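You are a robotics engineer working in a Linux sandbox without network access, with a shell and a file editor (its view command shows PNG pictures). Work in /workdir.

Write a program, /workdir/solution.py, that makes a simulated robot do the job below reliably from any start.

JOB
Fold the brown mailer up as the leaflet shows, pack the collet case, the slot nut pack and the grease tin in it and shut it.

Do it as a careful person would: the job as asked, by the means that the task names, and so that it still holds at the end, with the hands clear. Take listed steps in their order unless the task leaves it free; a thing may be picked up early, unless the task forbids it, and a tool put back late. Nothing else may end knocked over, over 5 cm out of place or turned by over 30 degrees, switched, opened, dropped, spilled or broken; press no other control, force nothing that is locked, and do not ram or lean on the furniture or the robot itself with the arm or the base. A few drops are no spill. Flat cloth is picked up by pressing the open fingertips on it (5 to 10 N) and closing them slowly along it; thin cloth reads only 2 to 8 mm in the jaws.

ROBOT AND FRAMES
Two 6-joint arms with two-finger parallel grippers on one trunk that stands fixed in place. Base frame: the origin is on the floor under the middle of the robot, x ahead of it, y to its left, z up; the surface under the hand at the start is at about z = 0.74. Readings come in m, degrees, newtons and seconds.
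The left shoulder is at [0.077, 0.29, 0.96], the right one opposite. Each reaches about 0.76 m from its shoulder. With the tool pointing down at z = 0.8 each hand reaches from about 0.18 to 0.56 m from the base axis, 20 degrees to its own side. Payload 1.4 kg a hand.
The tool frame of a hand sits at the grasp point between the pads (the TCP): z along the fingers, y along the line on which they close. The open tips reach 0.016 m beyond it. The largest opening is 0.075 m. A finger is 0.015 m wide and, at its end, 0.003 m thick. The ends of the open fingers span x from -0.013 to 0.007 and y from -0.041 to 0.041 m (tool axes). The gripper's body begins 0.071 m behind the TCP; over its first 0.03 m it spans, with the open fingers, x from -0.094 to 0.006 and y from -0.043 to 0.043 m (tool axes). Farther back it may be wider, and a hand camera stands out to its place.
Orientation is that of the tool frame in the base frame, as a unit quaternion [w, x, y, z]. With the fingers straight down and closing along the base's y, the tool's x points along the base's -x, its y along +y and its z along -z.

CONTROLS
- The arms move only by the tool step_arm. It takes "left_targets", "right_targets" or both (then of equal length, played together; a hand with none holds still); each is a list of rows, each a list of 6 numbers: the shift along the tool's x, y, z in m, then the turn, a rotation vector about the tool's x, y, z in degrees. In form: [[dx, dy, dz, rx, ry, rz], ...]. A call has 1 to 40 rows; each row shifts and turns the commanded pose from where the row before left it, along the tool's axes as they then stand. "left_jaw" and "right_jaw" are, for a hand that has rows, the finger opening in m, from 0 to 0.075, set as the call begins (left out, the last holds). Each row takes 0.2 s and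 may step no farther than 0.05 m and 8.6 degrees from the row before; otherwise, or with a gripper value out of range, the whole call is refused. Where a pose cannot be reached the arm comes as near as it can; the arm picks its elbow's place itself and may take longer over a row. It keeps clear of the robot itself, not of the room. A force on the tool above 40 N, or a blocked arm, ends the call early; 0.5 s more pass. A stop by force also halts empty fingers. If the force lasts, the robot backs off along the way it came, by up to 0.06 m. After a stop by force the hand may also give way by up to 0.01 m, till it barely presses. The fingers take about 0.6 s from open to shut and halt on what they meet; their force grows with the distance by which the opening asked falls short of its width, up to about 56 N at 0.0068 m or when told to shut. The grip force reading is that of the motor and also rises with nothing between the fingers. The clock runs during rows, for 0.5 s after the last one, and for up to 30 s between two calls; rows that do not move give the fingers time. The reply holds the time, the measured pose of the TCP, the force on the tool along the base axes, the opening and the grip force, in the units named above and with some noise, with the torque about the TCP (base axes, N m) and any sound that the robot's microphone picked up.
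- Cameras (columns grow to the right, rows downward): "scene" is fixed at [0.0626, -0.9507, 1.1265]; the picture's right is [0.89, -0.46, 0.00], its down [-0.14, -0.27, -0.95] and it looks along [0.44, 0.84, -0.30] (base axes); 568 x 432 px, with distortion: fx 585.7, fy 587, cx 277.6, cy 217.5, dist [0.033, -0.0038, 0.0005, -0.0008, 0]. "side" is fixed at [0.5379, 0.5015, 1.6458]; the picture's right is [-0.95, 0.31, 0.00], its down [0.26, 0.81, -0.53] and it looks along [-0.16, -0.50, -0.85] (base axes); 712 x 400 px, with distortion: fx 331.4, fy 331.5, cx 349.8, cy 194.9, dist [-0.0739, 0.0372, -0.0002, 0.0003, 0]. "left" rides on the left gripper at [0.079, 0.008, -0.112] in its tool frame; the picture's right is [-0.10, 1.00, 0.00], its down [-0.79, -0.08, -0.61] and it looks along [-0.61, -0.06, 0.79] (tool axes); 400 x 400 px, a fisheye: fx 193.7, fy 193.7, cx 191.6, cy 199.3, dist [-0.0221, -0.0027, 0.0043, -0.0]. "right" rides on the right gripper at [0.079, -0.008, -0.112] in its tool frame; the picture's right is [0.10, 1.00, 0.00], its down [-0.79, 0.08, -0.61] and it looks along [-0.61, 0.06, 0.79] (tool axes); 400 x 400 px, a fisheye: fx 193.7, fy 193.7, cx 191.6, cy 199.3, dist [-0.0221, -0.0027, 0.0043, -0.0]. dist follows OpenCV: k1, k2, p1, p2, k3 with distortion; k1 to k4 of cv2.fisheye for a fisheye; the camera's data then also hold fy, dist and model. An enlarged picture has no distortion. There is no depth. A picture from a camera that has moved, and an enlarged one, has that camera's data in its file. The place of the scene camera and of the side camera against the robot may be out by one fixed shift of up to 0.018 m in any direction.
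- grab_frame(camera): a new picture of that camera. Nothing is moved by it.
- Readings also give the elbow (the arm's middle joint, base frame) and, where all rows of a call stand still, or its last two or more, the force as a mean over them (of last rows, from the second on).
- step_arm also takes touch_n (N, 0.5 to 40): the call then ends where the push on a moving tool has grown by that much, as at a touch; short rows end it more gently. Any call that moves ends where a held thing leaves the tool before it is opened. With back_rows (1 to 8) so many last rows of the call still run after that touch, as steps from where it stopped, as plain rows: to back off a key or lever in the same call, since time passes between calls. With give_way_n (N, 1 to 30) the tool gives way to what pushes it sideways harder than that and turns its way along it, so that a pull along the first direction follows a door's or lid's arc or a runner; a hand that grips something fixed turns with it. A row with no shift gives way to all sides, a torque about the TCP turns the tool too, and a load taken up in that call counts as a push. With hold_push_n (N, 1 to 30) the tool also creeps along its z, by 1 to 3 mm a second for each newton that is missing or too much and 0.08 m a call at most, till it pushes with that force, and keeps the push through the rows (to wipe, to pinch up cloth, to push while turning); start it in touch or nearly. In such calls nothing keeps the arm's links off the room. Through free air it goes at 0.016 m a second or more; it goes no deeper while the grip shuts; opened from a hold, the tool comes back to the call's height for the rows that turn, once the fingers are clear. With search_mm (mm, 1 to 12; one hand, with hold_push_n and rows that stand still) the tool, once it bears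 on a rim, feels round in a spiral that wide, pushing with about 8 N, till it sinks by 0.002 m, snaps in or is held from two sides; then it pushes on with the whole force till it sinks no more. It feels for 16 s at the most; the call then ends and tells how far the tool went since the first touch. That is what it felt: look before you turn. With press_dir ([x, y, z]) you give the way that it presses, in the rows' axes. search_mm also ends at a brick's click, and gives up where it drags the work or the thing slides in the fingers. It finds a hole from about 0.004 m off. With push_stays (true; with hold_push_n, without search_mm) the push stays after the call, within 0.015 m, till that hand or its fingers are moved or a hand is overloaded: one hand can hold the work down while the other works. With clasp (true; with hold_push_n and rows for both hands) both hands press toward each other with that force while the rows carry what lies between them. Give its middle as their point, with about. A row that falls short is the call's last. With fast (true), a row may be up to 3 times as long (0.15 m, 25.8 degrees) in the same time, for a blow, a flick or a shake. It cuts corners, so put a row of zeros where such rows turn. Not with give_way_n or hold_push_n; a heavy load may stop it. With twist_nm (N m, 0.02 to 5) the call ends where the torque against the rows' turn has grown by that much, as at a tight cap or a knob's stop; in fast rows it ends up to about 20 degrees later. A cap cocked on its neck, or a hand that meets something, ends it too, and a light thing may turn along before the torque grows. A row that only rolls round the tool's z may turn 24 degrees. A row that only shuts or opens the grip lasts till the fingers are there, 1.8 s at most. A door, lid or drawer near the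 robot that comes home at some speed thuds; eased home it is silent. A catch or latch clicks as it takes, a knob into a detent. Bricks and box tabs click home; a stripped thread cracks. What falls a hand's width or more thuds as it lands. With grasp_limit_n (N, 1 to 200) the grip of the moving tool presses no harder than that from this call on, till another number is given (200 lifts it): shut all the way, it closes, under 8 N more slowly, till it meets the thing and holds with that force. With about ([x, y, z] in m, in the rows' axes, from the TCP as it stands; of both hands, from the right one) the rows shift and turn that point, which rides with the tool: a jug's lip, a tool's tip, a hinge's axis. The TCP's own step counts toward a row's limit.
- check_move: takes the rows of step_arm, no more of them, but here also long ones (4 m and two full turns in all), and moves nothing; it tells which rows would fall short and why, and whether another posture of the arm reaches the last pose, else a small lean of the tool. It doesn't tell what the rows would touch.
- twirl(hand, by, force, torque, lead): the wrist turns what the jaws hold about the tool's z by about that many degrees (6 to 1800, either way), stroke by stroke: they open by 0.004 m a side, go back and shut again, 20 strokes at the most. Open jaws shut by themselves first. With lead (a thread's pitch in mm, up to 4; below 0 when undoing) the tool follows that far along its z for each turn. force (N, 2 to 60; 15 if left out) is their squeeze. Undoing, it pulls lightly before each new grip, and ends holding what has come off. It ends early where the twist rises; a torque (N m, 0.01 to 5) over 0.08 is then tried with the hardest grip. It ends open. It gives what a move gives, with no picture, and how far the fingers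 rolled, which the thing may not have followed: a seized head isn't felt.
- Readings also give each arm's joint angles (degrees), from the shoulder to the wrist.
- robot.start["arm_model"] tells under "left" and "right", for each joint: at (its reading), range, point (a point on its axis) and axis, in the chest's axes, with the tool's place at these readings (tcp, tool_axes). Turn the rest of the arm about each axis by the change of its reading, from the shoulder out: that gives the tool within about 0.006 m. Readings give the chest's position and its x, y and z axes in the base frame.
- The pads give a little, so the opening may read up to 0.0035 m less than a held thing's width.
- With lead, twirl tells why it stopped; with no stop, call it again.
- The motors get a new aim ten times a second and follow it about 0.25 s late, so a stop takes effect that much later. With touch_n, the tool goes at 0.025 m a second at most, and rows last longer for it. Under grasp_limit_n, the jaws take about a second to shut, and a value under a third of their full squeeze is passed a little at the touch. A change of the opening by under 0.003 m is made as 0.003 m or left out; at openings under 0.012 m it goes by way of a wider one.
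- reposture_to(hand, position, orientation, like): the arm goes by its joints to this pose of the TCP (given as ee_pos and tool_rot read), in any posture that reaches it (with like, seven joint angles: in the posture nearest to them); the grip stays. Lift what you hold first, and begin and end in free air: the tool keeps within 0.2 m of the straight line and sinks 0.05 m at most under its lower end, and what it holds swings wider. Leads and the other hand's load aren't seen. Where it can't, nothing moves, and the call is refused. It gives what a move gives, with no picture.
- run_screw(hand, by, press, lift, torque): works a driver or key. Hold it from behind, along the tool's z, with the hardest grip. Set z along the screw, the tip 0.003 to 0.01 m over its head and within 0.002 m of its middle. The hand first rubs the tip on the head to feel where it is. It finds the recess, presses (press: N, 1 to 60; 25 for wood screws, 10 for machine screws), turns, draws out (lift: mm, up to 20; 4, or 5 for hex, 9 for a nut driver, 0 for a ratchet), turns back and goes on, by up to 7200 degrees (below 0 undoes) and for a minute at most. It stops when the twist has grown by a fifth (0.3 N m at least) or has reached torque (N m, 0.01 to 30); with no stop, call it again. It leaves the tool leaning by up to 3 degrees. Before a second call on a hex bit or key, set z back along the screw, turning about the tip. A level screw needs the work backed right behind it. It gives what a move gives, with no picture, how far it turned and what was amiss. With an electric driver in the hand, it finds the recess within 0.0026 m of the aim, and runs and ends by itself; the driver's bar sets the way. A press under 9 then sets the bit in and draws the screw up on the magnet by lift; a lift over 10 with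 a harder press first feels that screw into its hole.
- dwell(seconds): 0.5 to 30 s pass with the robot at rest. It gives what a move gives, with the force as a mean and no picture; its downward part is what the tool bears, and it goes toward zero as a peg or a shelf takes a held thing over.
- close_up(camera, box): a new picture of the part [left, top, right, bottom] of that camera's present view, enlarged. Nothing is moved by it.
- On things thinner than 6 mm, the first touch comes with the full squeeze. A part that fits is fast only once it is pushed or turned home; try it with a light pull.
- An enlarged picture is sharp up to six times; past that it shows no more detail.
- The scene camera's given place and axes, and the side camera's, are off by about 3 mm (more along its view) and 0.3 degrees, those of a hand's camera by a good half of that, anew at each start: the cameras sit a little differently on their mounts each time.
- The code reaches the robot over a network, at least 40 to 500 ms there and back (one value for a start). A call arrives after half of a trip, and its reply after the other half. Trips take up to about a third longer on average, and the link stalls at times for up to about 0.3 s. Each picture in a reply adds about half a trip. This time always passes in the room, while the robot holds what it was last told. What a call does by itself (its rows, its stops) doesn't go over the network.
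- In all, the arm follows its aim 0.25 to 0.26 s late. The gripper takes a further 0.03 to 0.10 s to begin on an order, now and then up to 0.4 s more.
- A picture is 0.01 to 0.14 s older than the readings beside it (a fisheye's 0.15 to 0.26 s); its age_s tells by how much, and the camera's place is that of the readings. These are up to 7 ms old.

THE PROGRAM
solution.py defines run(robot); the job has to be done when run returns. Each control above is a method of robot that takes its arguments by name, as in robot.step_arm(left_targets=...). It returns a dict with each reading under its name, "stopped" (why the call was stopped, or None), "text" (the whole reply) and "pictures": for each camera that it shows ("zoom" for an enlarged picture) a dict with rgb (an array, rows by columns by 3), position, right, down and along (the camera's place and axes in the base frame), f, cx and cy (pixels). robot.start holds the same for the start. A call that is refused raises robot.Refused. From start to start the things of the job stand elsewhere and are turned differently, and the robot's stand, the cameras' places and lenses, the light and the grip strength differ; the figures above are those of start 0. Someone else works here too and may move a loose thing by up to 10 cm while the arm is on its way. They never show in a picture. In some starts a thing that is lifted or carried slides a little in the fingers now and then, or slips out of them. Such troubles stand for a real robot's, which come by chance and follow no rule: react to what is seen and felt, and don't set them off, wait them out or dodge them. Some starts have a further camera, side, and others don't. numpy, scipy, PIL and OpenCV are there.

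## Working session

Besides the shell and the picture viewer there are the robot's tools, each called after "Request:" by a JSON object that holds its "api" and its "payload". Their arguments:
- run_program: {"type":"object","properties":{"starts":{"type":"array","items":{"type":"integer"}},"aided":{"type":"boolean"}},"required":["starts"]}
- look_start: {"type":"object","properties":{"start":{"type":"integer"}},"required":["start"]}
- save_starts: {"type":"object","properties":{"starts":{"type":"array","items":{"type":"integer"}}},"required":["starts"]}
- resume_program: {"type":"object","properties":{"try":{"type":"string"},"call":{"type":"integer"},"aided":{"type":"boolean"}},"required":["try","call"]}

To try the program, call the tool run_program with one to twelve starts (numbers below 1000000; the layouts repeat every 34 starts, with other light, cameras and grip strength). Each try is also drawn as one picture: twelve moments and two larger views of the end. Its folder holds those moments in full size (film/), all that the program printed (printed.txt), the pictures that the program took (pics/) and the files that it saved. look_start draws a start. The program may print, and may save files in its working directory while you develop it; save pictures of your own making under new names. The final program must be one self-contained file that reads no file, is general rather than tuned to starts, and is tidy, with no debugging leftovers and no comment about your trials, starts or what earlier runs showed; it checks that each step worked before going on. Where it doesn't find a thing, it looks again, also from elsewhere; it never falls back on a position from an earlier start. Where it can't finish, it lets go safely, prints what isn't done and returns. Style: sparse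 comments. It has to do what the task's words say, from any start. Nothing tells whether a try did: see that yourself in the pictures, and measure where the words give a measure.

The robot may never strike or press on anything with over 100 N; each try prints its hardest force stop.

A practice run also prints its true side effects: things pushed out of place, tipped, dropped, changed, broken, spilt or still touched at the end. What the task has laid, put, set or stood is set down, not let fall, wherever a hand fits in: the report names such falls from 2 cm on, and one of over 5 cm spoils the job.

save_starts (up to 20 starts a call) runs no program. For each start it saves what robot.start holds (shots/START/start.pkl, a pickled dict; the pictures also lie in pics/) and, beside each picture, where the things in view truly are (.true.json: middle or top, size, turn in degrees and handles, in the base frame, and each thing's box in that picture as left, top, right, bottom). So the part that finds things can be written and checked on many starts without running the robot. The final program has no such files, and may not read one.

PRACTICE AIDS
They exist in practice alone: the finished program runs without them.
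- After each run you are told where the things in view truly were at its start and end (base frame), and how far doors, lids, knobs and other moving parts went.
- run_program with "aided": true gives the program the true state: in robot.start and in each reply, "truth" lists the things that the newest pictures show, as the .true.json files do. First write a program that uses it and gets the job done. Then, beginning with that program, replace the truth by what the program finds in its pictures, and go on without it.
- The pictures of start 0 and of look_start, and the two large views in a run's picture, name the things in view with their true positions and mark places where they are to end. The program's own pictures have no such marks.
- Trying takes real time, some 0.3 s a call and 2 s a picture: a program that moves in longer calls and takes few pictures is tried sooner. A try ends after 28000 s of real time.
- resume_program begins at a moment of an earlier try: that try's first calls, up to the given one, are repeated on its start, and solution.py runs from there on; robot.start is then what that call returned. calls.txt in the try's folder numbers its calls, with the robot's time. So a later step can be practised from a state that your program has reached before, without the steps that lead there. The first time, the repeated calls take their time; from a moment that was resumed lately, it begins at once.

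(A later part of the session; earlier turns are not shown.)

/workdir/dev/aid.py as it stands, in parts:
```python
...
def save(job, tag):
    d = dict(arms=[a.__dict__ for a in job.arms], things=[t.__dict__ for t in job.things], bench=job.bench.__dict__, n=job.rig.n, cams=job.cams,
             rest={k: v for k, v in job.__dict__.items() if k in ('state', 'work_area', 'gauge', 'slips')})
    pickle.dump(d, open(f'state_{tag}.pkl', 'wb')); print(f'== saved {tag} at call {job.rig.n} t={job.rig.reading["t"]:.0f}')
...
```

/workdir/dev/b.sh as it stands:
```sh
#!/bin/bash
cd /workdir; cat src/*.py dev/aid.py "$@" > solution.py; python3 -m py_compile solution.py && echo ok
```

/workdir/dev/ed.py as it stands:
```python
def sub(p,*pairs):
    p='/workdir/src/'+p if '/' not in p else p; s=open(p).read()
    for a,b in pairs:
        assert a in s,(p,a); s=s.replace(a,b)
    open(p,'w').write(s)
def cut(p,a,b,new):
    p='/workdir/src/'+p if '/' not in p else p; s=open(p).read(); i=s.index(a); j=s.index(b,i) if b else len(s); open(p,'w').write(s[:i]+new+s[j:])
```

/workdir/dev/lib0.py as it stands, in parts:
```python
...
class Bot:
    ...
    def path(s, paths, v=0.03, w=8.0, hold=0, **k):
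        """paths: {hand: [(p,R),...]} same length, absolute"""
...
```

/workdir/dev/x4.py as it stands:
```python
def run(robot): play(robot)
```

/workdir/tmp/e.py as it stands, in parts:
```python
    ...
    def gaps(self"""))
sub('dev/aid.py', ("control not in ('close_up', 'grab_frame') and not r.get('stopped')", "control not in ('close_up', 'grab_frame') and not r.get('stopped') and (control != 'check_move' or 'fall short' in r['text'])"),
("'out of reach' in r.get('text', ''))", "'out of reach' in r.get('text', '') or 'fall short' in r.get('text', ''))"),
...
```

Request:
{"api": "resume_program", "payload": {"try": "151_start263", "call": 175, "aided": true}}

```text
start 263: the program ran to its end; ended at 653 s after 254 calls; force stops 0; side effects: none; picture: runs/153_start263/film.png
truly, at the start (base frame, m): brown mailer middle [0.367, -0.035, 0.741], turned -25.0 degrees; collet case middle [0.222, -0.348, 0.75], turned -17.0 degrees; brown mailer inside top [0.369, -0.031, 0.743], turned -25.0 degrees; slot nut pack middle [0.253, -0.206, 0.751], turned -170.0 degrees; grease tin middle [0.238, 0.28, 0.749], turned -63.0 degrees; brown mailer left outer wall middle [0.259, 0.017, 0.741], turned to -0.0 degrees (shut 90.0, open 0.0); brown mailer left wall top middle [0.232, 0.029, 0.741], turned to 0.0 degrees (shut 90.0, open 0.0); brown mailer left back ear middle [0.299, 0.085, 0.741], turned to 0.0 degrees (shut 90.0, open 0.0); brown mailer left inner wall middle [0.206, 0.042, 0.741], turned to 0.0 degrees (shut 90.0, open 0.0); brown mailer left front ear middle [0.231, -0.058, 0.741], turned to -0.0 degrees (shut 90.0, open 0.0); brown mailer back wall middle [0.402, 0.038, 0.741], turned to -0.0 degrees (shut 90.0,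 open 0.0); brown mailer left lid wing middle [0.345, 0.154, 0.741], turned to 0.0 degrees (shut 90.0, open 0.0); brown mailer front wall middle [0.333, -0.107, 0.741], turned to 0.0 degrees (shut 90.0, open 0.0); brown mailer lid middle [0.436, 0.109, 0.741], turned to -0.0 degrees (shut 90.0, open 0.0); leaflet middle [0.46, -0.486, 0.873], turned -103.0 degrees; brown mailer right front ear middle [0.436, -0.155, 0.741], turned to -0.0 degrees (shut 90.0, open 0.0)
truly, at the end (base frame, m): brown mailer middle [0.397, 0.032, 0.741], turned -90.0 degrees; collet case middle [0.222, -0.348, 0.75], turned -17.0 degrees; brown mailer inside top [0.401, 0.032, 0.743], turned -90.0 degrees; slot nut pack middle [0.253, -0.206, 0.751], turned -170.0 degrees; grease tin middle [0.238, 0.28, 0.749], turned -63.0 degrees; brown mailer right lid wing middle [0.451, -0.069, 0.848], turned to 1.0 degrees (shut 90.0, open 0.0); brown mailer left lid wing middle [0.451, 0.133, 0.848], turned to 2.9 degrees (shut 90.0, open 0.0); brown mailer left wall top middle [0.397, 0.122, 0.795], turned to 85.1 degrees (shut 90.0, open 0.0); brown mailer right wall top middle [0.397, -0.058, 0.794], turned to 91.1 degrees (shut 90.0, open 0.0); brown mailer left outer wall middle [0.397, 0.125, 0.768], turned to 89.5 degrees (shut 90.0, open 0.0); brown mailer left front ear middle [0.366, 0.122, 0.767], turned to 89.5 degrees (shut 90.0, open 0.0); brown mailer tuck flap middle [0.452, 0.032, 0.922], turned to 0.2 degrees (shut 90.0, open 0.0); brown mailer left inner wall middle [0.397, 0.118, 0.769], turned to 94.1 degrees (shut 90.0, open 0.0); brown mailer right back ear middle [0.427, -0.058, 0.767], turned to 89.5 degrees (shut 90.0, open 0.0); brown mailer right outer wall middle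 [0.397, -0.062, 0.768], turned to 89.5 degrees (shut 90.0, open 0.0); brown mailer left back ear middle [0.428, 0.122, 0.767], turned to 89.5 degrees (shut 90.0, open 0.0)
truly, parts that move: brown mailer left outer wall turns from 90 (shut) to 0 (open) degrees: -0 at the start, -2.1 to 90.7 on the way, 89.5 at the end; brown mailer left wall top turns from 90 (shut) to 0 (open) degrees: 0 at the start, -0.5 to 98.6 on the way, 85.1 at the end; brown mailer left back ear turns from 90 (shut) to 0 (open) degrees: 0 at the start, -4.1 to 134 on the way, 89.5 at the end; brown mailer left inner wall turns from 90 (shut) to 0 (open) degrees: 0 at the start, -0.3 to 105 on the way, 94.1 at the end; brown mailer left front ear turns from 90 (shut) to 0 (open) degrees: -0 at the start, -5.6 to 148.1 on the way, 89.5 at the end; brown mailer back wall turns from 90 (shut) to 0 (open) degrees: -0 at the start, -0 to 90.7 on the way, 89.3 at the end; brown mailer left lid wing turns from 90 (shut) to 0 (open) degrees: 0 at the start, -7.2 to 38.6 on the way, 2.9 at the end; brown mailer front wall turns from 90 (shut) to 0 (open) degrees: 0 at the start, -0.1 to 139.6 on the way, 89.4 at the end
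[429] seen [394.5  34.1 -90. ] err [-2.5  2.1  0. ] topL=85/81 innerL=94/99 topR=91/80
FAILED PicklingError("Can't pickle <class '<run_path>.Command'>: import of module '<run_path>' failed") [('save', 2067)]
[429]  | 397,32 y-90.0 t0
```

```bash
cd /workdir && cut -c1-190 runs/153_start263/log.txt | grep -v "^\[[0-9]*\] (" ; wc -l runs/153_start263/calls.txt; tail -3 runs/153_start263/calls.txt | cut -c1-150; python3 - <<'EOF'
import sys; sys.path.insert(0,'dev')
from ed import *
sub('dev/aid.py', ("arms=[a.__dict__ for a in job.arms]", "arms=[{k: v for k, v in a.__dict__.items() if k != 'sent'} for a in job.arms]"))
EOF
```

```text
[185] seen [366.6  66.4 -88.2] err [-2.4  2.4  0.3] feL=88/78 beL=79/75
[191] straddle at [-96   0   3] F [  0   1 -15] w43.4 | 369,64 y-88.5 t0 front=83 back=80 feL=88 beL=79 wingL=3 feR=86
[199] prised 25 r50/54 at [-196   -2   21] F [6 0 0] w52.5 | 369,64 y-88.4 t0 beR=78 outerR=4 topR=9 innerR=9
[201] prised 63 r48/54 at [-172   -3   42] F [3 0 1] w52.0 | 369,64 y-88.4 t0 topR=41 innerR=16
[203] let go | 369,64 y-88.4 t0 outerR=-0 topR=17 innerR=4
[217] under at [-190   -5    4] F [ 0  0 -1] w31.7 | 369,64 y-88.4 t0 
[219] scooped | 369,64 y-88.4 t0 outerR=12
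[251] wring -16 at [-89  -1  19] F [ -3   0 -16] w15.1 | 369,64 y-88.8 t0 back=80 outerR=89 topR=64 innerR=106
[253] wring -8 at [-91  -1  18] F [ -3   0 -15] w10.4 | 369,64 y-88.8 t0 back=81 topR=68 innerR=110
[255] wring -3 at [-91   0  18] F [ -1   3 -14] w8.6 | 369,64 y-88.8 t0 topR=69
[257] wring 2 at [-90  -2  18] F [  2   2 -15] w8.3 | 369,64 y-88.6 t0 outerR=90
[259] wring 7 at [-90  -1  18] F [  8   3 -16] w9.6 | 369,64 y-88.6 t0 topR=72 innerR=108
[261] wring 11 at [-90  -1  18] F [  9   4 -15] w11.4 | 369,64 y-88.6 t0 back=83 topR=77 innerR=104
[271] wring -8 at [-90  -2  17] F [-7 -4 -8] w11.2 | 369,63 y-88.8 t0 outerL=-2 topL=2 topR=75
  [273] text: heard: click, click
[273] wring -3 at [-91  -1  17] F [ -1  -1 -13] w9.1 | 369,63 y-88.8 t0 outerL=-0 topR=81 innerR=100
[285] out | 369,63 y-88.8 t0 front=88 back=88 topR=80
[295] seen [365.8  65.  -88.6] err [-3.2  2.   0.2] feL=88/78 beL=79/75
[305] wall held at [-86  -3  55] F [ -1   1 -16] w0.0 | 369,63 y-88.8 t0 topR=81
[313] prised 26 r50/54 at [-195   -2   22] F [6 1 0] w52.0 | 369,61 y-88.8 t0 outerL=5 topL=9 innerL=8 topR=85 innerR=95
[315] prised 58 r49/54 at [-177   -3   42] F [4 0 0] w52.0 | 369,61 y-88.8 t0 outerL=2 topL=37 innerL=17
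[317] let go | 369,61 y-88.8 t0 outerL=-0 topL=14 innerL=4
[329] under at [-190   -4    5] F [1 0 0] w31.7 | 369,61 y-88.8 t0 
[331] scooped | 369,61 y-88.8 t0 outerL=16 topR=90 innerR=91
[363] wring -16 at [-85  -1  20] F [  1  -1 -12] w19.5 | 369,61 y-88.8 t0 innerL=61
[365] wring -8 at [-85  -1  22] F [  4   3 -20] w19.0 | 369,61 y-88.8 t0 
[367] wring -3 at [-84   0  22] F [  4   3 -19] w18.7 | 369,61 y-88.8 t0 
[369] wring 2 at [-84   0  22] F [  5   3 -18] w19.2 | 369,61 y-88.8 t0 topL=97 innerL=63
[371] wring 7 at [-83   0  22] F [  7   3 -20] w20.0 | 369,61 y-88.8 t0 feL=94 beL=94 outerL=91 topL=91 innerL=68
[373] wring 11 at [-83   1  22] F [ 10   3 -21] w21.1 | 369,61 y-88.8 t0 
[383] wring -8 at [-87   0  20] F [  2   0 -13] w14.8 | 369,61 y-88.8 t0 lid=0 feL=89 beL=89 outerL=89 topL=79 innerL=90 topR=91 innerR=89
[385] wring -3 at [-86   1  19] F [  4   2 -17] w14.6 | 369,61 y-88.8 t0 
[387] wring 2 at [-89   1  19] F [  2   2 -14] w8.6 | 369,62 y-88.8 t0 outerL=90 topL=75 innerL=105
[389] wring 7 at [-90   1  19] F [  6   2 -16] w9.4 | 369,62 y-88.8 t0 topL=79 innerL=101
  [391] text: heard: click, click
[391] wring 11 at [-90   1  19] F [  9   3 -15] w11.2 | 369,61 y-88.8 t0 topL=85 innerL=96
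[403] out | 369,61 y-88.8 t0 front=89 back=89 innerL=94 innerR=88
[411] seen [366.3  64.2 -88.5] err [-2.7  3.2  0.3] topL=85/81 innerL=94/99 topR=91/80 innerR=88/99
[419] clasped at [-96   4  17] F [5 1 0] w0.0 | 370,62 y-88.8 t0 
[419] clasped at [-94   1  17] F [ 6  1 -2] w0.0 | 370,62 y-88.8 t0 
[423] carried | 397,32 y-90.0 t0 
[429] seen [394.5  34.1 -90. ] err [-2.5  2.1  0. ] topL=85/81 innerL=94/99 topR=91/80
FAILED PicklingError("Can't pickle <class '<run_path>.Command'>: import of module '<run_path>' failed") [('save', 2067)]
[429]  | 397,32 y-90.0 t0 
429 runs/153_start263/calls.txt
427 652.3 s step_arm
428 652.4 s grab_frame
429 652.5 s grab_frame
```

```bash
cd /workdir && dev/b.sh dev/x4.py && cat dev/sum.py
```

```text
ok
import sys,glob,re
for f in sorted(glob.glob(f'/workdir/runs/{sys.argv[1]}_*/log.txt'), key=lambda f:int(re.search(r'start(\d+)',f)[1])):
    L=open(f).read().split('\n'); st={}; stage='-'; ev=[]
    for l in L:
        if '|' in l:
            for k,v in re.findall(r'(\w+)=(-?\d+)(?![/\d])',l.split('|')[1]): st[k]=int(v)
        m=re.match(r'== saved (\w) at call (\d+) t=(\d+)',l)
        if m: stage=m[1]; ev.append(f'{m[1]}{m[2]}')
        elif re.match(r'[a-zF].*: |FAILED|too many',l): ev.append('<'+re.sub(r'stopped in row \d+ ','',l)[:85]+'>')
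        elif 'passed its limit' in l: ev.append('<'+re.sub(r'.*?(\[\d+\]).*(left|right).*at (\d+ N).*',r'\1 \2 \3',l)+'>')
    print(f.split('/')[3][4:], f"lid={st.get('lid')} tuck={st.get('tuck')}", ' '.join(ev))
```

Request:
{"api": "run_program", "payload": {"starts": [246,263,266,269,244,239,251,273,274,276,279,294], "aided": true}}

```text
start 246: the program ran to its end; ended at 1393 s after 965 calls; force stops 1, the hardest at 40 N; side effects: none; picture: runs/154_start246/film.png
truly, at the start (base frame, m): brown mailer middle [0.318, 0.165, 0.741], turned 171.0 degrees; collet case middle [0.482, 0.022, 0.75], turned -100.0 degrees; brown mailer inside top [0.318, 0.161, 0.743], turned 171.0 degrees; slot nut pack middle [0.362, -0.258, 0.751], turned 118.0 degrees; grease tin middle [0.405, 0.39, 0.749], turned -63.0 degrees; brown mailer lid middle [0.294, 0.007, 0.741], turned to -0.0 degrees (shut 90.0, open 0.0); brown mailer front wall middle [0.33, 0.244, 0.741], turned to 0.0 degrees (shut 90.0, open 0.0); brown mailer tuck flap middle [0.282, -0.067, 0.741], turned to -0.0 degrees (shut 90.0, open 0.0); brown mailer left front ear middle [0.442, 0.226, 0.741], turned to -0.0 degrees (shut 90.0, open 0.0); brown mailer right lid wing middle [0.194, 0.022, 0.741], turned to 0.0 degrees (shut 90.0, open 0.0); brown mailer back wall middle [0.306, 0.085, 0.741], turned to -0.0 degrees (shut 90.0, open 0.0); brown mailer left lid wing middle [0.394, -0.009, 0.741], turned to 0.0 degrees (shut 90.0, open 0.0); brown mailer left outer wall middle [0.437, 0.147, 0.741], turned to -0.0 degrees (shut 90.0, open 0.0); brown mailer right back ear middle [0.194, 0.104, 0.741], turned to 0.0 degrees (shut 90.0, open 0.0); brown mailer right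 front ear middle [0.218, 0.261, 0.741], turned to -0.0 degrees (shut 90.0, open 0.0); brown mailer left wall top middle [0.466, 0.142, 0.741], turned to 0.0 degrees (shut 90.0, open 0.0)
truly, at the end (base frame, m): brown mailer middle [0.396, 0.036, 0.741], turned -88.0 degrees; collet case middle [0.39, -0.02, 0.753], turned 4.0 degrees; brown mailer inside top [0.4, 0.036, 0.743], turned -88.0 degrees; slot nut pack middle [0.392, 0.08, 0.754], turned 179.0 degrees; grease tin middle [0.386, 0.024, 0.752], turned -64.0 degrees; leaflet middle [0.513, -0.39, 0.873], turned -92.0 degrees; brown mailer left wall top middle [0.392, 0.126, 0.795], turned to 84.0 degrees (shut 90.0, open 0.0); brown mailer left front ear middle [0.361, 0.125, 0.767], turned to 89.5 degrees (shut 90.0, open 0.0); brown mailer left outer wall middle [0.392, 0.129, 0.768], turned to 89.5 degrees (shut 90.0, open 0.0); brown mailer left inner wall middle [0.392, 0.122, 0.769], turned to 95.2 degrees (shut 90.0, open 0.0); brown mailer left lid wing middle [0.392, 0.118, 0.773], turned to 88.8 degrees (shut 90.0, open 0.0); brown mailer left back ear middle [0.422, 0.127, 0.766], turned to 89.5 degrees (shut 90.0, open 0.0); brown mailer right wall top middle [0.4, -0.054, 0.794], turned to 92.5 degrees (shut 90.0, open 0.0); brown mailer right front ear middle [0.369, -0.056, 0.767], turned to 89.5 degrees (shut 90.0, open 0.0); brown mailer right outer wall middle [0.4, -0.058, 0.768], turned to 89.5 degrees (shut 90.0, open 0.0); brown mailer right inner wall middle [0.399, -0.05, 0.768], turned to 86.7 degrees (shut 90.0, open 0.0)
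truly, parts that move: brown mailer lid turns from 90 (shut) to 0 (open) degrees: -0 at the start, -0.7 to 91.2 on the way, 91.2 at the end; brown mailer front wall turns from 90 (shut) to 0 (open) degrees: 0 at the start, 0 to 139.3 on the way, 89.1 at the end; brown mailer tuck flap turns from 90 (shut) to 0 (open) degrees: -0 at the start, -0 to 122.8 on the way, 88.4 at the end; brown mailer left front ear turns from 90 (shut) to 0 (open) degrees: -0 at the start, -4.8 to 149.4 on the way, 89.5 at the end; brown mailer right lid wing turns from 90 (shut) to 0 (open) degrees: 0 at the start, 0 to 93.6 on the way, 88.7 at the end; brown mailer back wall turns from 90 (shut) to 0 (open) degrees: -0 at the start, -0 to 91.4 on the way, 91.4 at the end; brown mailer left lid wing turns from 90 (shut) to 0 (open) degrees: 0 at the start, -7.3 to 89.8 on the way, 88.8 at the end; brown mailer left outer wall turns from 90 (shut) to 0 (open) degrees: -0 at the start, -3.8 to 90.7 on the way, 89.5 at the end
[953] off | 396,36 y-87.6 t0 
[957] seen [399.9  35.1 -88. ] err [ 3.9 -0.9 -0.5] lid=91/83 topL=84/80 innerL=95/99 topR=92/77 innerR=87/100
== saved z at call 957 t=1383

start 263: the program ran to its end; ended at 978 s after 865 calls; force stops 0; side effects: none; picture: runs/154_start263/film.png
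truly, at the start (base frame, m): brown mailer middle [0.367, -0.035, 0.741], turned -25.0 degrees; collet case middle [0.222, -0.348, 0.75], turned -17.0 degrees; brown mailer inside top [0.369, -0.031, 0.743], turned -25.0 degrees; slot nut pack middle [0.253, -0.206, 0.751], turned -170.0 degrees; grease tin middle [0.238, 0.28, 0.749], turned -63.0 degrees; brown mailer left outer wall middle [0.259, 0.017, 0.741], turned to -0.0 degrees (shut 90.0, open 0.0); brown mailer left wall top middle [0.232, 0.029, 0.741], turned to 0.0 degrees (shut 90.0, open 0.0); brown mailer left back ear middle [0.299, 0.085, 0.741], turned to 0.0 degrees (shut 90.0, open 0.0); brown mailer left inner wall middle [0.206, 0.042, 0.741], turned to 0.0 degrees (shut 90.0, open 0.0); brown mailer left front ear middle [0.231, -0.058, 0.741], turned to -0.0 degrees (shut 90.0, open 0.0); brown mailer back wall middle [0.402, 0.038, 0.741], turned to -0.0 degrees (shut 90.0, open 0.0); brown mailer left lid wing middle [0.345, 0.154, 0.741], turned to 0.0 degrees (shut 90.0, open 0.0); brown mailer front wall middle [0.333, -0.107, 0.741], turned to 0.0 degrees (shut 90.0, open 0.0); brown mailer lid middle [0.436, 0.109, 0.741], turned to -0.0 degrees (shut 90.0, open 0.0); leaflet middle [0.46, -0.486, 0.873], turned -103.0 degrees; brown mailer right front ear middle [0.436, -0.155, 0.741], turned to -0.0 degrees (shut 90.0, open 0.0)
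truly, at the end (base frame, m): brown mailer middle [0.406, 0.029, 0.741], turned -93.0 degrees; collet case middle [0.396, -0.026, 0.753], turned -3.0 degrees; brown mailer inside top [0.41, 0.028, 0.743], turned -93.0 degrees; grease tin middle [0.398, 0.019, 0.752], turned 30.0 degrees; leaflet middle [0.46, -0.486, 0.873], turned -103.0 degrees; brown mailer left wall top middle [0.411, 0.119, 0.795], turned to 83.1 degrees (shut 90.0, open 0.0); brown mailer left front ear middle [0.38, 0.12, 0.767], turned to 89.5 degrees (shut 90.0, open 0.0); brown mailer left outer wall middle [0.411, 0.122, 0.768], turned to 89.5 degrees (shut 90.0, open 0.0); brown mailer left inner wall middle [0.411, 0.115, 0.769], turned to 96.1 degrees (shut 90.0, open 0.0); brown mailer left lid wing middle [0.411, 0.111, 0.773], turned to 88.8 degrees (shut 90.0, open 0.0); brown mailer left back ear middle [0.441, 0.117, 0.766], turned to 89.5 degrees (shut 90.0, open 0.0); brown mailer right wall top middle [0.401, -0.061, 0.795], turned to 87.5 degrees (shut 90.0, open 0.0); brown mailer right outer wall middle [0.401, -0.065, 0.768], turned to 89.5 degrees (shut 90.0, open 0.0); brown mailer right inner wall middle [0.402, -0.058, 0.769], turned to 91.8 degrees (shut 90.0, open 0.0); brown mailer right lid wing middle [0.402, -0.054, 0.773], turned to 88.8 degrees (shut 90.0, open 0.0); brown mailer front wall middle [0.352, 0.032, 0.768], turned to 89.1 degrees (shut 90.0, open 0.0)
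truly, parts that move: brown mailer left outer wall turns from 90 (shut) to 0 (open) degrees: -0 at the start, -1.6 to 90.7 on the way, 89.5 at the end; brown mailer left wall top turns from 90 (shut) to 0 (open) degrees: 0 at the start, -0.3 to 98.8 on the way, 83.1 at the end; brown mailer left back ear turns from 90 (shut) to 0 (open) degrees: 0 at the start, -4.3 to 133.2 on the way, 89.5 at the end; brown mailer left inner wall turns from 90 (shut) to 0 (open) degrees: 0 at the start, -0.2 to 103.7 on the way, 96.1 at the end; brown mailer left front ear turns from 90 (shut) to 0 (open) degrees: -0 at the start, -5.6 to 145.9 on the way, 89.5 at the end; brown mailer back wall turns from 90 (shut) to 0 (open) degrees: -0 at the start, -0 to 91.4 on the way, 91.4 at the end; brown mailer left lid wing turns from 90 (shut) to 0 (open) degrees: 0 at the start, -6.4 to 92.1 on the way, 88.8 at the end; brown mailer front wall turns from 90 (shut) to 0 (open) degrees: 0 at the start, -0.1 to 139.8 on the way, 89.1 at the end
[853] off | 406,29 y-93.1 t0 
[857] seen [403.7  32.  -92.7] err [-2.3  3.   0.4] lid=91/82 topL=83/78 innerL=96/100 topR=88/76 innerR=92/100
== saved z at call 857 t=971

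start 266: the program ran to its end; ended at 1118 s after 945 calls; force stops 1, the hardest at 40 N; side effects: none; picture: runs/154_start266/film.png
truly, at the start (base frame, m): brown mailer middle [0.368, 0.208, 0.741], turned 56.0 degrees; collet case middle [0.41, -0.129, 0.75], turned 136.0 degrees; brown mailer inside top [0.365, 0.211, 0.743], turned 56.0 degrees; slot nut pack middle [0.299, -0.048, 0.751], turned 150.0 degrees; grease tin middle [0.238, 0.478, 0.749], turned 173.0 degrees; brown mailer right lid wing middle [0.293, 0.383, 0.741], turned to 0.0 degrees (shut 90.0, open 0.0); brown mailer right back ear middle [0.367, 0.347, 0.741], turned to 0.0 degrees (shut 90.0, open 0.0); brown mailer lid middle [0.236, 0.299, 0.741], turned to -0.0 degrees (shut 90.0, open 0.0); brown mailer back wall middle [0.301, 0.254, 0.741], turned to -0.0 degrees (shut 90.0, open 0.0); brown mailer tuck flap middle [0.174, 0.341, 0.741], turned to -0.0 degrees (shut 90.0, open 0.0); brown mailer right outer wall middle [0.436, 0.307, 0.741], turned to -0.0 degrees (shut 90.0, open 0.0); brown mailer right wall top middle [0.453, 0.332, 0.741], turned to 0.0 degrees (shut 90.0, open 0.0); brown mailer right inner wall middle [0.469, 0.356, 0.741], turned to 0.0 degrees (shut 90.0, open 0.0); leaflet middle [0.566, -0.358, 0.873], turned -89.0 degrees; brown mailer left lid wing middle [0.178, 0.216, 0.741], turned to 0.0 degrees (shut 90.0, open 0.0); brown mailer right front ear middle [0.497, 0.257, 0.741], turned to -0.0 degrees (shut 90.0, open 0.0)
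truly, at the end (base frame, m): brown mailer middle [0.4, 0.034, 0.741], turned -90.0 degrees; collet case middle [0.398, -0.018, 0.753], turned -180.0 degrees; brown mailer inside top [0.404, 0.034, 0.743], turned -90.0 degrees; slot nut pack middle [0.399, 0.089, 0.754], turned 172.0 degrees; grease tin middle [0.388, 0.038, 0.752], turned -126.0 degrees; brown mailer left wall top middle [0.4, 0.124, 0.795], turned to 81.8 degrees (shut 90.0, open 0.0); leaflet middle [0.566, -0.358, 0.873], turned -89.0 degrees; brown mailer left front ear middle [0.369, 0.124, 0.767], turned to 89.5 degrees (shut 90.0, open 0.0); brown mailer left outer wall middle [0.4, 0.128, 0.768], turned to 89.5 degrees (shut 90.0, open 0.0); brown mailer left inner wall middle [0.4, 0.121, 0.769], turned to 97.4 degrees (shut 90.0, open 0.0); brown mailer left lid wing middle [0.4, 0.117, 0.773], turned to 88.8 degrees (shut 90.0, open 0.0); brown mailer left back ear middle [0.43, 0.124, 0.766], turned to 89.5 degrees (shut 90.0, open 0.0); brown mailer right wall top middle [0.4, -0.056, 0.795], turned to 87.6 degrees (shut 90.0, open 0.0); brown mailer right front ear middle [0.369, -0.056, 0.767], turned to 89.5 degrees (shut 90.0, open 0.0); brown mailer right outer wall middle [0.4, -0.059, 0.768], turned to 89.5 degrees (shut 90.0, open 0.0); brown mailer right inner wall middle [0.4, -0.052, 0.769], turned to 91.7 degrees (shut 90.0, open 0.0)
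truly, parts that move: brown mailer right lid wing turns from 90 (shut) to 0 (open) degrees: 0 at the start, 0 to 91.1 on the way, 88.8 at the end; brown mailer right back ear turns from 90 (shut) to 0 (open) degrees: 0 at the start, -1 to 136.8 on the way, 89.5 at the end; brown mailer lid turns from 90 (shut) to 0 (open) degrees: -0 at the start, -1.1 to 91.2 on the way, 91.2 at the end; brown mailer back wall turns from 90 (shut) to 0 (open) degrees: -0 at the start, -0 to 91.5 on the way, 91.4 at the end; brown mailer tuck flap turns from 90 (shut) to 0 (open) degrees: -0 at the start, -0 to 121.8 on the way, 88.4 at the end; brown mailer right outer wall turns from 90 (shut) to 0 (open) degrees: -0 at the start, -0.1 to 90.5 on the way, 89.5 at the end; brown mailer right wall top turns from 90 (shut) to 0 (open) degrees: 0 at the start, 0 to 89.2 on the way, 87.6 at the end; brown mailer right inner wall turns from 90 (shut) to 0 (open) degrees: 0 at the start, 0 to 109.3 on the way, 91.7 at the end
[933] off | 400,34 y-90.0 t0 
[937] seen [395.3  34.7 -90.3] err [-4.7  0.7 -0.3] lid=91/83 topR=88/78 innerR=92/100
== saved z at call 937 t=1110

start 269: the program ran to its end; ended at 1187 s after 820 calls; force stops 0; side effects: none; picture: runs/154_start269/film.png
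truly, at the start (base frame, m): brown mailer middle [0.413, 0.152, 0.741], turned 2.0 degrees; collet case middle [0.283, -0.217, 0.75], turned 105.0 degrees; brown mailer inside top [0.413, 0.156, 0.743], turned 2.0 degrees; slot nut pack middle [0.461, -0.067, 0.751], turned -178.0 degrees; grease tin middle [0.291, 0.496, 0.749], turned -119.0 degrees; brown mailer left front ear middle [0.303, 0.068, 0.741], turned to -0.0 degrees (shut 90.0, open 0.0); brown mailer left back ear middle [0.297, 0.227, 0.741], turned to 0.0 degrees (shut 90.0, open 0.0); brown mailer front wall middle [0.417, 0.072, 0.741], turned to 0.0 degrees (shut 90.0, open 0.0); brown mailer left outer wall middle [0.293, 0.147, 0.741], turned to -0.0 degrees (shut 90.0, open 0.0); brown mailer left wall top middle [0.264, 0.146, 0.741], turned to 0.0 degrees (shut 90.0, open 0.0); brown mailer left inner wall middle [0.234, 0.145, 0.741], turned to 0.0 degrees (shut 90.0, open 0.0); brown mailer left lid wing middle [0.306, 0.308, 0.741], turned to 0.0 degrees (shut 90.0, open 0.0); brown mailer back wall middle [0.41, 0.233, 0.741], turned to -0.0 degrees (shut 90.0, open 0.0); brown mailer lid middle [0.407, 0.311, 0.741], turned to -0.0 degrees (shut 90.0, open 0.0); brown mailer right front ear middle [0.53, 0.078, 0.741], turned to -0.0 degrees (shut 90.0, open 0.0); brown mailer tuck flap middle [0.404, 0.387, 0.741], turned to -0.0 degrees (shut 90.0, open 0.0)
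truly, at the end (base frame, m): brown mailer middle [0.402, 0.025, 0.741], turned -92.0 degrees; collet case middle [0.394, -0.027, 0.753], turned -4.0 degrees; brown mailer inside top [0.406, 0.025, 0.743], turned -92.0 degrees; slot nut pack middle [0.398, 0.069, 0.754], turned 177.0 degrees; grease tin middle [0.39, 0.028, 0.752], turned 178.0 degrees; leaflet middle [0.561, -0.365, 0.873], turned -91.0 degrees; brown mailer left wall top middle [0.406, 0.115, 0.795], turned to 82.4 degrees (shut 90.0, open 0.0); brown mailer left front ear middle [0.375, 0.116, 0.767], turned to 89.5 degrees (shut 90.0, open 0.0); brown mailer left outer wall middle [0.406, 0.119, 0.768], turned to 89.5 degrees (shut 90.0, open 0.0); brown mailer left inner wall middle [0.406, 0.111, 0.769], turned to 96.8 degrees (shut 90.0, open 0.0); brown mailer left lid wing middle [0.406, 0.107, 0.773], turned to 88.8 degrees (shut 90.0, open 0.0); brown mailer left back ear middle [0.436, 0.114, 0.766], turned to 89.5 degrees (shut 90.0, open 0.0); brown mailer right wall top middle [0.399, -0.065, 0.795], turned to 86.7 degrees (shut 90.0, open 0.0); brown mailer right front ear middle [0.368, -0.064, 0.767], turned to 89.5 degrees (shut 90.0, open 0.0); brown mailer right outer wall middle [0.398, -0.068, 0.768], turned to 89.5 degrees (shut 90.0, open 0.0); brown mailer right inner wall middle [0.399, -0.061, 0.769], turned to 92.5 degrees (shut 90.0, open 0.0)
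truly, parts that move: brown mailer left front ear turns from 90 (shut) to 0 (open) degrees: -0 at the start, -5.9 to 140.4 on the way, 89.5 at the end; brown mailer left back ear turns from 90 (shut) to 0 (open) degrees: 0 at the start, -5.2 to 132.3 on the way, 89.5 at the end; brown mailer front wall turns from 90 (shut) to 0 (open) degrees: 0 at the start, 0 to 139.5 on the way, 89.1 at the end; brown mailer left outer wall turns from 90 (shut) to 0 (open) degrees: -0 at the start, -3.6 to 90.5 on the way, 89.5 at the end; brown mailer left wall top turns from 90 (shut) to 0 (open) degrees: 0 at the start, -0.3 to 98.8 on the way, 82.4 at the end; brown mailer left inner wall turns from 90 (shut) to 0 (open) degrees: 0 at the start, -0.2 to 111.4 on the way, 96.8 at the end; brown mailer left lid wing turns from 90 (shut) to 0 (open) degrees: 0 at the start, -4.4 to 92 on the way, 88.8 at the end; brown mailer back wall turns from 90 (shut) to 0 (open) degrees: -0 at the start, -0 to 91.5 on the way, 91.4 at the end
[808] off | 402,25 y-92.4 t0 
[812] seen [392.3  27.5 -91.8] err [-9.7  2.5  0.6] lid=91/82 outerL=90/84 topL=82/77 innerL=97/100 topR=87/79 innerR=92/100
== saved z at call 812 t=1178

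start 244: the program ran to its end; ended at 1027 s after 760 calls; force stops 0; side effects: none; picture: runs/154_start244/film.png
truly, at the start (base frame, m): brown mailer middle [0.261, -0.083, 0.741], turned -70.0 degrees; collet case middle [0.414, -0.29, 0.75], turned -52.0 degrees; brown mailer inside top [0.265, -0.081, 0.743], turned -70.0 degrees; slot nut pack middle [0.319, -0.429, 0.751], turned -125.0 degrees; grease tin middle [0.32, 0.252, 0.749], turned -158.0 degrees; brown mailer left back ear middle [0.296, 0.051, 0.741], turned to 0.0 degrees (shut 90.0, open 0.0); brown mailer left outer wall middle [0.22, 0.03, 0.741], turned to -0.0 degrees (shut 90.0, open 0.0); brown mailer back wall middle [0.337, -0.055, 0.741], turned to -0.0 degrees (shut 90.0, open 0.0); brown mailer left wall top middle [0.209, 0.058, 0.741], turned to 0.0 degrees (shut 90.0, open 0.0); brown mailer left inner wall middle [0.199, 0.086, 0.741], turned to 0.0 degrees (shut 90.0, open 0.0); brown mailer left lid wing middle [0.377, 0.067, 0.741], turned to 0.0 degrees (shut 90.0, open 0.0); brown mailer left front ear middle [0.147, -0.003, 0.741], turned to -0.0 degrees (shut 90.0, open 0.0); brown mailer front wall middle [0.185, -0.11, 0.741], turned to 0.0 degrees (shut 90.0, open 0.0); brown mailer lid middle [0.411, -0.028, 0.741], turned to -0.0 degrees (shut 90.0, open 0.0); brown mailer right back ear middle [0.374, -0.162, 0.741], turned to 0.0 degrees (shut 90.0, open 0.0); brown mailer right outer wall middle [0.302, -0.195, 0.741], turned to -0.0 degrees (shut 90.0, open 0.0)
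truly, at the end (base frame, m): brown mailer middle [0.399, 0.022, 0.741], turned -92.0 degrees; brown mailer inside top [0.403, 0.022, 0.743], turned -92.0 degrees; slot nut pack middle [0.394, 0.066, 0.754], turned 176.0 degrees; brown mailer left wall top middle [0.402, 0.112, 0.795], turned to 81.0 degrees (shut 90.0, open 0.0); brown mailer left outer wall middle [0.403, 0.116, 0.768], turned to 89.5 degrees (shut 90.0, open 0.0); brown mailer left inner wall middle [0.402, 0.109, 0.77], turned to 98.1 degrees (shut 90.0, open 0.0); brown mailer left lid wing middle [0.402, 0.105, 0.773], turned to 88.8 degrees (shut 90.0, open 0.0); brown mailer left back ear middle [0.432, 0.111, 0.766], turned to 89.5 degrees (shut 90.0, open 0.0); brown mailer right wall top middle [0.396, -0.068, 0.795], turned to 86.1 degrees (shut 90.0, open 0.0); brown mailer right front ear middle [0.365, -0.067, 0.767], turned to 89.5 degrees (shut 90.0, open 0.0); door lever middle [0.556, 0.561, 1.021], turned to -0.0 degrees (shut 0.0, open 40.0); brown mailer right outer wall middle [0.396, -0.071, 0.768], turned to 89.5 degrees (shut 90.0, open 0.0); brown mailer right inner wall middle [0.396, -0.064, 0.769], turned to 93.1 degrees (shut 90.0, open 0.0); leaflet middle [0.526, -0.573, 0.873], turned -87.0 degrees; brown mailer right lid wing middle [0.396, -0.06, 0.773], turned to 88.8 degrees (shut 90.0, open 0.0); brown mailer lid middle [0.399, 0.022, 0.792], turned to 91.1 degrees (shut 90.0, open 0.0)
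truly, parts that move: brown mailer left back ear turns from 90 (shut) to 0 (open) degrees: 0 at the start, -3.6 to 133.2 on the way, 89.5 at the end; brown mailer left outer wall turns from 90 (shut) to 0 (open) degrees: -0 at the start, -3 to 90.7 on the way, 89.5 at the end; brown mailer back wall turns from 90 (shut) to 0 (open) degrees: -0 at the start, -0 to 91.5 on the way, 91.4 at the end; brown mailer left wall top turns from 90 (shut) to 0 (open) degrees: 0 at the start, -0.1 to 98.6 on the way, 81 at the end; brown mailer left inner wall turns from 90 (shut) to 0 (open) degrees: 0 at the start, 0 to 99.9 on the way, 98.1 at the end; brown mailer left lid wing turns from 90 (shut) to 0 (open) degrees: 0 at the start, -6.6 to 92.3 on the way, 88.8 at the end; brown mailer left front ear turns from 90 (shut) to 0 (open) degrees: -0 at the start, -5.2 to 143.2 on the way, 89.5 at the end; brown mailer front wall turns from 90 (shut) to 0 (open) degrees: 0 at the start, 0 to 139.6 on the way, 89 at the end
[748] off | 399,22 y-92.4 t0 
[752] seen [394.2  33.2 -90.6] err [-4.8 11.2  1.5] lid=91/83 topL=81/77 topR=86/81 innerR=93/99
== saved z at call 752 t=1018

start 239: the program ran to its end; ended at 1034 s after 947 calls; force stops 0; side effects: none; picture: runs/154_start239/film.png
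truly, at the start (base frame, m): brown mailer middle [0.347, -0.02, 0.741], turned -66.0 degrees; collet case middle [0.295, -0.468, 0.75], turned 141.0 degrees; brown mailer inside top [0.351, -0.019, 0.743], turned -66.0 degrees; slot nut pack middle [0.256, -0.348, 0.751], turned 100.0 degrees; grease tin middle [0.246, 0.261, 0.749], turned -39.0 degrees; brown mailer right front ear middle [0.321, -0.156, 0.741], turned to -0.0 degrees (shut 90.0, open 0.0); brown mailer left front ear middle [0.229, 0.051, 0.741], turned to -0.0 degrees (shut 90.0, open 0.0); brown mailer right inner wall middle [0.42, -0.184, 0.741], turned to 0.0 degrees (shut 90.0, open 0.0); brown mailer left outer wall middle [0.298, 0.089, 0.741], turned to -0.0 degrees (shut 90.0, open 0.0); brown mailer right wall top middle [0.408, -0.157, 0.741], turned to 0.0 degrees (shut 90.0, open 0.0); brown mailer left wall top middle [0.286, 0.117, 0.741], turned to 0.0 degrees (shut 90.0, open 0.0); brown mailer right outer wall middle [0.396, -0.13, 0.741], turned to -0.0 degrees (shut 90.0, open 0.0); brown mailer front wall middle [0.274, -0.053, 0.741], turned to 0.0 degrees (shut 90.0, open 0.0); brown mailer left inner wall middle [0.274, 0.143, 0.741], turned to 0.0 degrees (shut 90.0, open 0.0); brown mailer left back ear middle [0.373, 0.115, 0.741], turned to 0.0 degrees (shut 90.0, open 0.0); brown mailer back wall middle [0.421, 0.012, 0.741], turned to -0.0 degrees (shut 90.0, open 0.0)
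truly, at the end (base frame, m): brown mailer middle [0.403, 0.031, 0.741], turned -91.0 degrees; collet case middle [0.402, -0.025, 0.753], turned -176.0 degrees; brown mailer inside top [0.407, 0.031, 0.743], turned -91.0 degrees; slot nut pack middle [0.398, 0.086, 0.754], turned 174.0 degrees; brown mailer left wall top middle [0.404, 0.121, 0.795], turned to 82.6 degrees (shut 90.0, open 0.0); leaflet middle [0.465, -0.536, 0.873], turned -90.0 degrees; brown mailer left front ear middle [0.373, 0.122, 0.767], turned to 89.5 degrees (shut 90.0, open 0.0); brown mailer left outer wall middle [0.404, 0.125, 0.768], turned to 89.5 degrees (shut 90.0, open 0.0); brown mailer left inner wall middle [0.404, 0.117, 0.769], turned to 96.5 degrees (shut 90.0, open 0.0); brown mailer left lid wing middle [0.404, 0.113, 0.773], turned to 88.8 degrees (shut 90.0, open 0.0); brown mailer left back ear middle [0.434, 0.121, 0.766], turned to 89.5 degrees (shut 90.0, open 0.0); brown mailer right wall top middle [0.402, -0.059, 0.795], turned to 88.9 degrees (shut 90.0, open 0.0); brown mailer right front ear middle [0.371, -0.059, 0.767], turned to 89.5 degrees (shut 90.0, open 0.0); brown mailer right outer wall middle [0.402, -0.063, 0.768], turned to 89.5 degrees (shut 90.0, open 0.0); brown mailer right inner wall middle [0.402, -0.055, 0.769], turned to 90.3 degrees (shut 90.0, open 0.0); brown mailer right lid wing middle [0.402, -0.051, 0.773], turned to 88.8 degrees (shut 90.0, open 0.0)
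truly, parts that move: brown mailer right front ear turns from 90 (shut) to 0 (open) degrees: -0 at the start, -10.5 to 144.2 on the way, 89.5 at the end; brown mailer left front ear turns from 90 (shut) to 0 (open) degrees: -0 at the start, -5.1 to 145.4 on the way, 89.5 at the end; brown mailer right inner wall turns from 90 (shut) to 0 (open) degrees: 0 at the start, 0 to 111.3 on the way, 90.3 at the end; brown mailer left outer wall turns from 90 (shut) to 0 (open) degrees: -0 at the start, -4.4 to 90.7 on the way, 89.5 at the end; brown mailer right wall top turns from 90 (shut) to 0 (open) degrees: 0 at the start, 0 to 90.6 on the way, 88.9 at the end; brown mailer left wall top turns from 90 (shut) to 0 (open) degrees: 0 at the start, -0.3 to 98.8 on the way, 82.6 at the end; brown mailer right outer wall turns from 90 (shut) to 0 (open) degrees: -0 at the start, -0.2 to 90.5 on the way, 89.5 at the end; brown mailer front wall turns from 90 (shut) to 0 (open) degrees: 0 at the start, 0 to 139.7 on the way, 89.1 at the end
[935] off | 403,31 y-90.6 t0 
[939] seen [394.6  34.4 -90.4] err [-8.4  3.4  0.2] lid=91/84 topL=83/78 innerL=96/100 topR=89/76 innerR=90/100
== saved z at call 939 t=1028

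start 251: the program ran to its end; ended at 1031 s after 913 calls; force stops 0; side effects: none; picture: runs/154_start251/film.png
truly, at the start (base frame, m): brown mailer middle [0.42, 0.181, 0.741], turned -179.0 degrees; collet case middle [0.329, -0.203, 0.75], turned 24.0 degrees; brown mailer inside top [0.42, 0.177, 0.743], turned -179.0 degrees; slot nut pack middle [0.561, -0.13, 0.751], turned 49.0 degrees; grease tin middle [0.274, 0.359, 0.749], turned -20.0 degrees; brown mailer right front ear middle [0.306, 0.259, 0.741], turned to -0.0 degrees (shut 90.0, open 0.0); brown mailer right outer wall middle [0.3, 0.179, 0.741], turned to -0.0 degrees (shut 90.0, open 0.0); brown mailer right wall top middle [0.27, 0.179, 0.741], turned to 0.0 degrees (shut 90.0, open 0.0); brown mailer right inner wall middle [0.241, 0.179, 0.741], turned to 0.0 degrees (shut 90.0, open 0.0); brown mailer front wall middle [0.419, 0.261, 0.741], turned to 0.0 degrees (shut 90.0, open 0.0); brown mailer right back ear middle [0.308, 0.1, 0.741], turned to 0.0 degrees (shut 90.0, open 0.0); brown mailer right lid wing middle [0.321, 0.019, 0.741], turned to 0.0 degrees (shut 90.0, open 0.0); brown mailer back wall middle [0.421, 0.1, 0.741], turned to -0.0 degrees (shut 90.0, open 0.0); brown mailer tuck flap middle [0.424, -0.054, 0.741], turned to -0.0 degrees (shut 90.0, open 0.0); brown mailer lid middle [0.423, 0.022, 0.741], turned to -0.0 degrees (shut 90.0, open 0.0); brown mailer left front ear middle [0.533, 0.262, 0.741], turned to -0.0 degrees (shut 90.0, open 0.0)
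truly, at the end (base frame, m): brown mailer middle [0.4, 0.024, 0.741], turned -93.0 degrees; collet case middle [0.393, -0.033, 0.753], turned 2.0 degrees; brown mailer inside top [0.404, 0.024, 0.743], turned -93.0 degrees; slot nut pack middle [0.396, 0.08, 0.754], turned 169.0 degrees; grease tin middle [0.387, 0.025, 0.752], turned -100.0 degrees; brown mailer left wall top middle [0.405, 0.114, 0.795], turned to 80.7 degrees (shut 90.0, open 0.0); brown mailer left front ear middle [0.374, 0.116, 0.767], turned to 89.5 degrees (shut 90.0, open 0.0); brown mailer left outer wall middle [0.405, 0.118, 0.768], turned to 89.5 degrees (shut 90.0, open 0.0); brown mailer left inner wall middle [0.405, 0.111, 0.77], turned to 98.4 degrees (shut 90.0, open 0.0); brown mailer left lid wing middle [0.405, 0.107, 0.773], turned to 88.8 degrees (shut 90.0, open 0.0); brown mailer left back ear middle [0.435, 0.113, 0.766], turned to 89.5 degrees (shut 90.0, open 0.0); leaflet middle [0.593, -0.408, 0.873], turned -89.0 degrees; brown mailer right wall top middle [0.395, -0.066, 0.794], turned to 93.1 degrees (shut 90.0, open 0.0); brown mailer right front ear middle [0.364, -0.064, 0.767], turned to 89.5 degrees (shut 90.0, open 0.0); brown mailer right outer wall middle [0.395, -0.069, 0.768], turned to 89.5 degrees (shut 90.0, open 0.0); brown mailer right inner wall middle [0.395, -0.062, 0.768], turned to 86.2 degrees (shut 90.0, open 0.0)
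truly, parts that move: brown mailer right front ear turns from 90 (shut) to 0 (open) degrees: -0 at the start, -10.1 to 140.9 on the way, 89.5 at the end; brown mailer right outer wall turns from 90 (shut) to 0 (open) degrees: -0 at the start, -0.2 to 90.5 on the way, 89.5 at the end; brown mailer right wall top turns from 90 (shut) to 0 (open) degrees: 0 at the start, -0.1 to 94.7 on the way, 93.1 at the end; brown mailer right inner wall turns from 90 (shut) to 0 (open) degrees: 0 at the start, -0.1 to 109.9 on the way, 86.2 at the end; brown mailer front wall turns from 90 (shut) to 0 (open) degrees: 0 at the start, 0 to 139.6 on the way, 89.1 at the end; brown mailer right back ear turns from 90 (shut) to 0 (open) degrees: 0 at the start, -1.1 to 134.4 on the way, 89.5 at the end; brown mailer right lid wing turns from 90 (shut) to 0 (open) degrees: 0 at the start, 0 to 89 on the way, 88.7 at the end; brown mailer back wall turns from 90 (shut) to 0 (open) degrees: -0 at the start, -0 to 91.5 on the way, 91.3 at the end
[901] off | 400,24 y-93.1 t0 
[905] seen [397.9  37.  -91.1] err [-2.1 13.   2. ] lid=91/82 outerL=90/86 topL=81/77 topR=93/78 innerR=86/100
== saved z at call 905 t=1025

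start 273: the program ran to its end; ended at 1154 s after 989 calls; force stops 0; side effects: none; picture: runs/154_start273/film.png
truly, at the start (base frame, m): brown mailer middle [0.347, -0.02, 0.741], turned -66.0 degrees; collet case middle [0.295, -0.468, 0.75], turned 141.0 degrees; brown mailer inside top [0.351, -0.019, 0.743], turned -66.0 degrees; slot nut pack middle [0.256, -0.348, 0.751], turned 100.0 degrees; grease tin middle [0.246, 0.261, 0.749], turned -39.0 degrees; brown mailer left front ear middle [0.229, 0.051, 0.741], turned to -0.0 degrees (shut 90.0, open 0.0); brown mailer left outer wall middle [0.298, 0.089, 0.741], turned to -0.0 degrees (shut 90.0, open 0.0); brown mailer front wall middle [0.274, -0.053, 0.741], turned to 0.0 degrees (shut 90.0, open 0.0); brown mailer left wall top middle [0.286, 0.117, 0.741], turned to 0.0 degrees (shut 90.0, open 0.0); brown mailer left inner wall middle [0.274, 0.143, 0.741], turned to 0.0 degrees (shut 90.0, open 0.0); brown mailer left back ear middle [0.373, 0.115, 0.741], turned to 0.0 degrees (shut 90.0, open 0.0); brown mailer back wall middle [0.421, 0.012, 0.741], turned to -0.0 degrees (shut 90.0, open 0.0); brown mailer right front ear middle [0.321, -0.156, 0.741], turned to -0.0 degrees (shut 90.0, open 0.0); brown mailer right inner wall middle [0.42, -0.184, 0.741], turned to 0.0 degrees (shut 90.0, open 0.0); brown mailer right wall top middle [0.408, -0.157, 0.741], turned to 0.0 degrees (shut 90.0, open 0.0); brown mailer right outer wall middle [0.396, -0.13, 0.741], turned to -0.0 degrees (shut 90.0, open 0.0)
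truly, at the end (base frame, m): brown mailer middle [0.407, 0.031, 0.741], turned -91.0 degrees; collet case middle [0.405, -0.02, 0.753], turned 178.0 degrees; brown mailer inside top [0.411, 0.031, 0.743], turned -91.0 degrees; slot nut pack middle [0.402, 0.086, 0.754], turned 171.0 degrees; grease tin middle [0.393, 0.034, 0.752], turned -129.0 degrees; brown mailer left wall top middle [0.409, 0.122, 0.795], turned to 80.6 degrees (shut 90.0, open 0.0); leaflet middle [0.465, -0.536, 0.873], turned -90.0 degrees; brown mailer left front ear middle [0.378, 0.122, 0.767], turned to 89.5 degrees (shut 90.0, open 0.0); brown mailer left outer wall middle [0.409, 0.125, 0.768], turned to 89.5 degrees (shut 90.0, open 0.0); brown mailer left inner wall middle [0.409, 0.118, 0.77], turned to 98.5 degrees (shut 90.0, open 0.0); brown mailer left lid wing middle [0.409, 0.114, 0.773], turned to 88.8 degrees (shut 90.0, open 0.0); brown mailer left back ear middle [0.439, 0.121, 0.766], turned to 89.5 degrees (shut 90.0, open 0.0); brown mailer right wall top middle [0.405, -0.059, 0.795], turned to 82.1 degrees (shut 90.0, open 0.0); brown mailer right outer wall middle [0.405, -0.062, 0.768], turned to 89.5 degrees (shut 90.0, open 0.0); brown mailer right inner wall middle [0.405, -0.055, 0.769], turned to 97.0 degrees (shut 90.0, open 0.0); brown mailer right lid wing middle [0.405, -0.051, 0.773], turned to 88.8 degrees (shut 90.0, open 0.0)
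truly, parts that move: brown mailer left front ear turns from 90 (shut) to 0 (open) degrees: -0 at the start, -5.6 to 146.4 on the way, 89.5 at the end; brown mailer left outer wall turns from 90 (shut) to 0 (open) degrees: -0 at the start, -3.6 to 90.6 on the way, 89.5 at the end; brown mailer front wall turns from 90 (shut) to 0 (open) degrees: 0 at the start, 0 to 139.5 on the way, 89.1 at the end; brown mailer left wall top turns from 90 (shut) to 0 (open) degrees: 0 at the start, -0.4 to 98.9 on the way, 80.6 at the end; brown mailer left inner wall turns from 90 (shut) to 0 (open) degrees: 0 at the start, -0.4 to 110.2 on the way, 98.5 at the end; brown mailer left back ear turns from 90 (shut) to 0 (open) degrees: 0 at the start, -3.9 to 132.5 on the way, 89.5 at the end; brown mailer back wall turns from 90 (shut) to 0 (open) degrees: -0 at the start, -0.1 to 91.5 on the way, 91.4 at the end; brown mailer right front ear turns from 90 (shut) to 0 (open) degrees: -0 at the start, -10 to 141.8 on the way, 89.5 at the end
[977] off | 407,31 y-91.2 t0 
[981] seen [399.   34.7 -90.7] err [-8.   3.7  0.5] lid=91/84 topL=81/77 topR=82/78 innerR=97/100
== saved z at call 981 t=1147

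start 274: the program ran to its end; ended at 1192 s after 915 calls; force stops 0; side effects: none; picture: runs/154_start274/film.png
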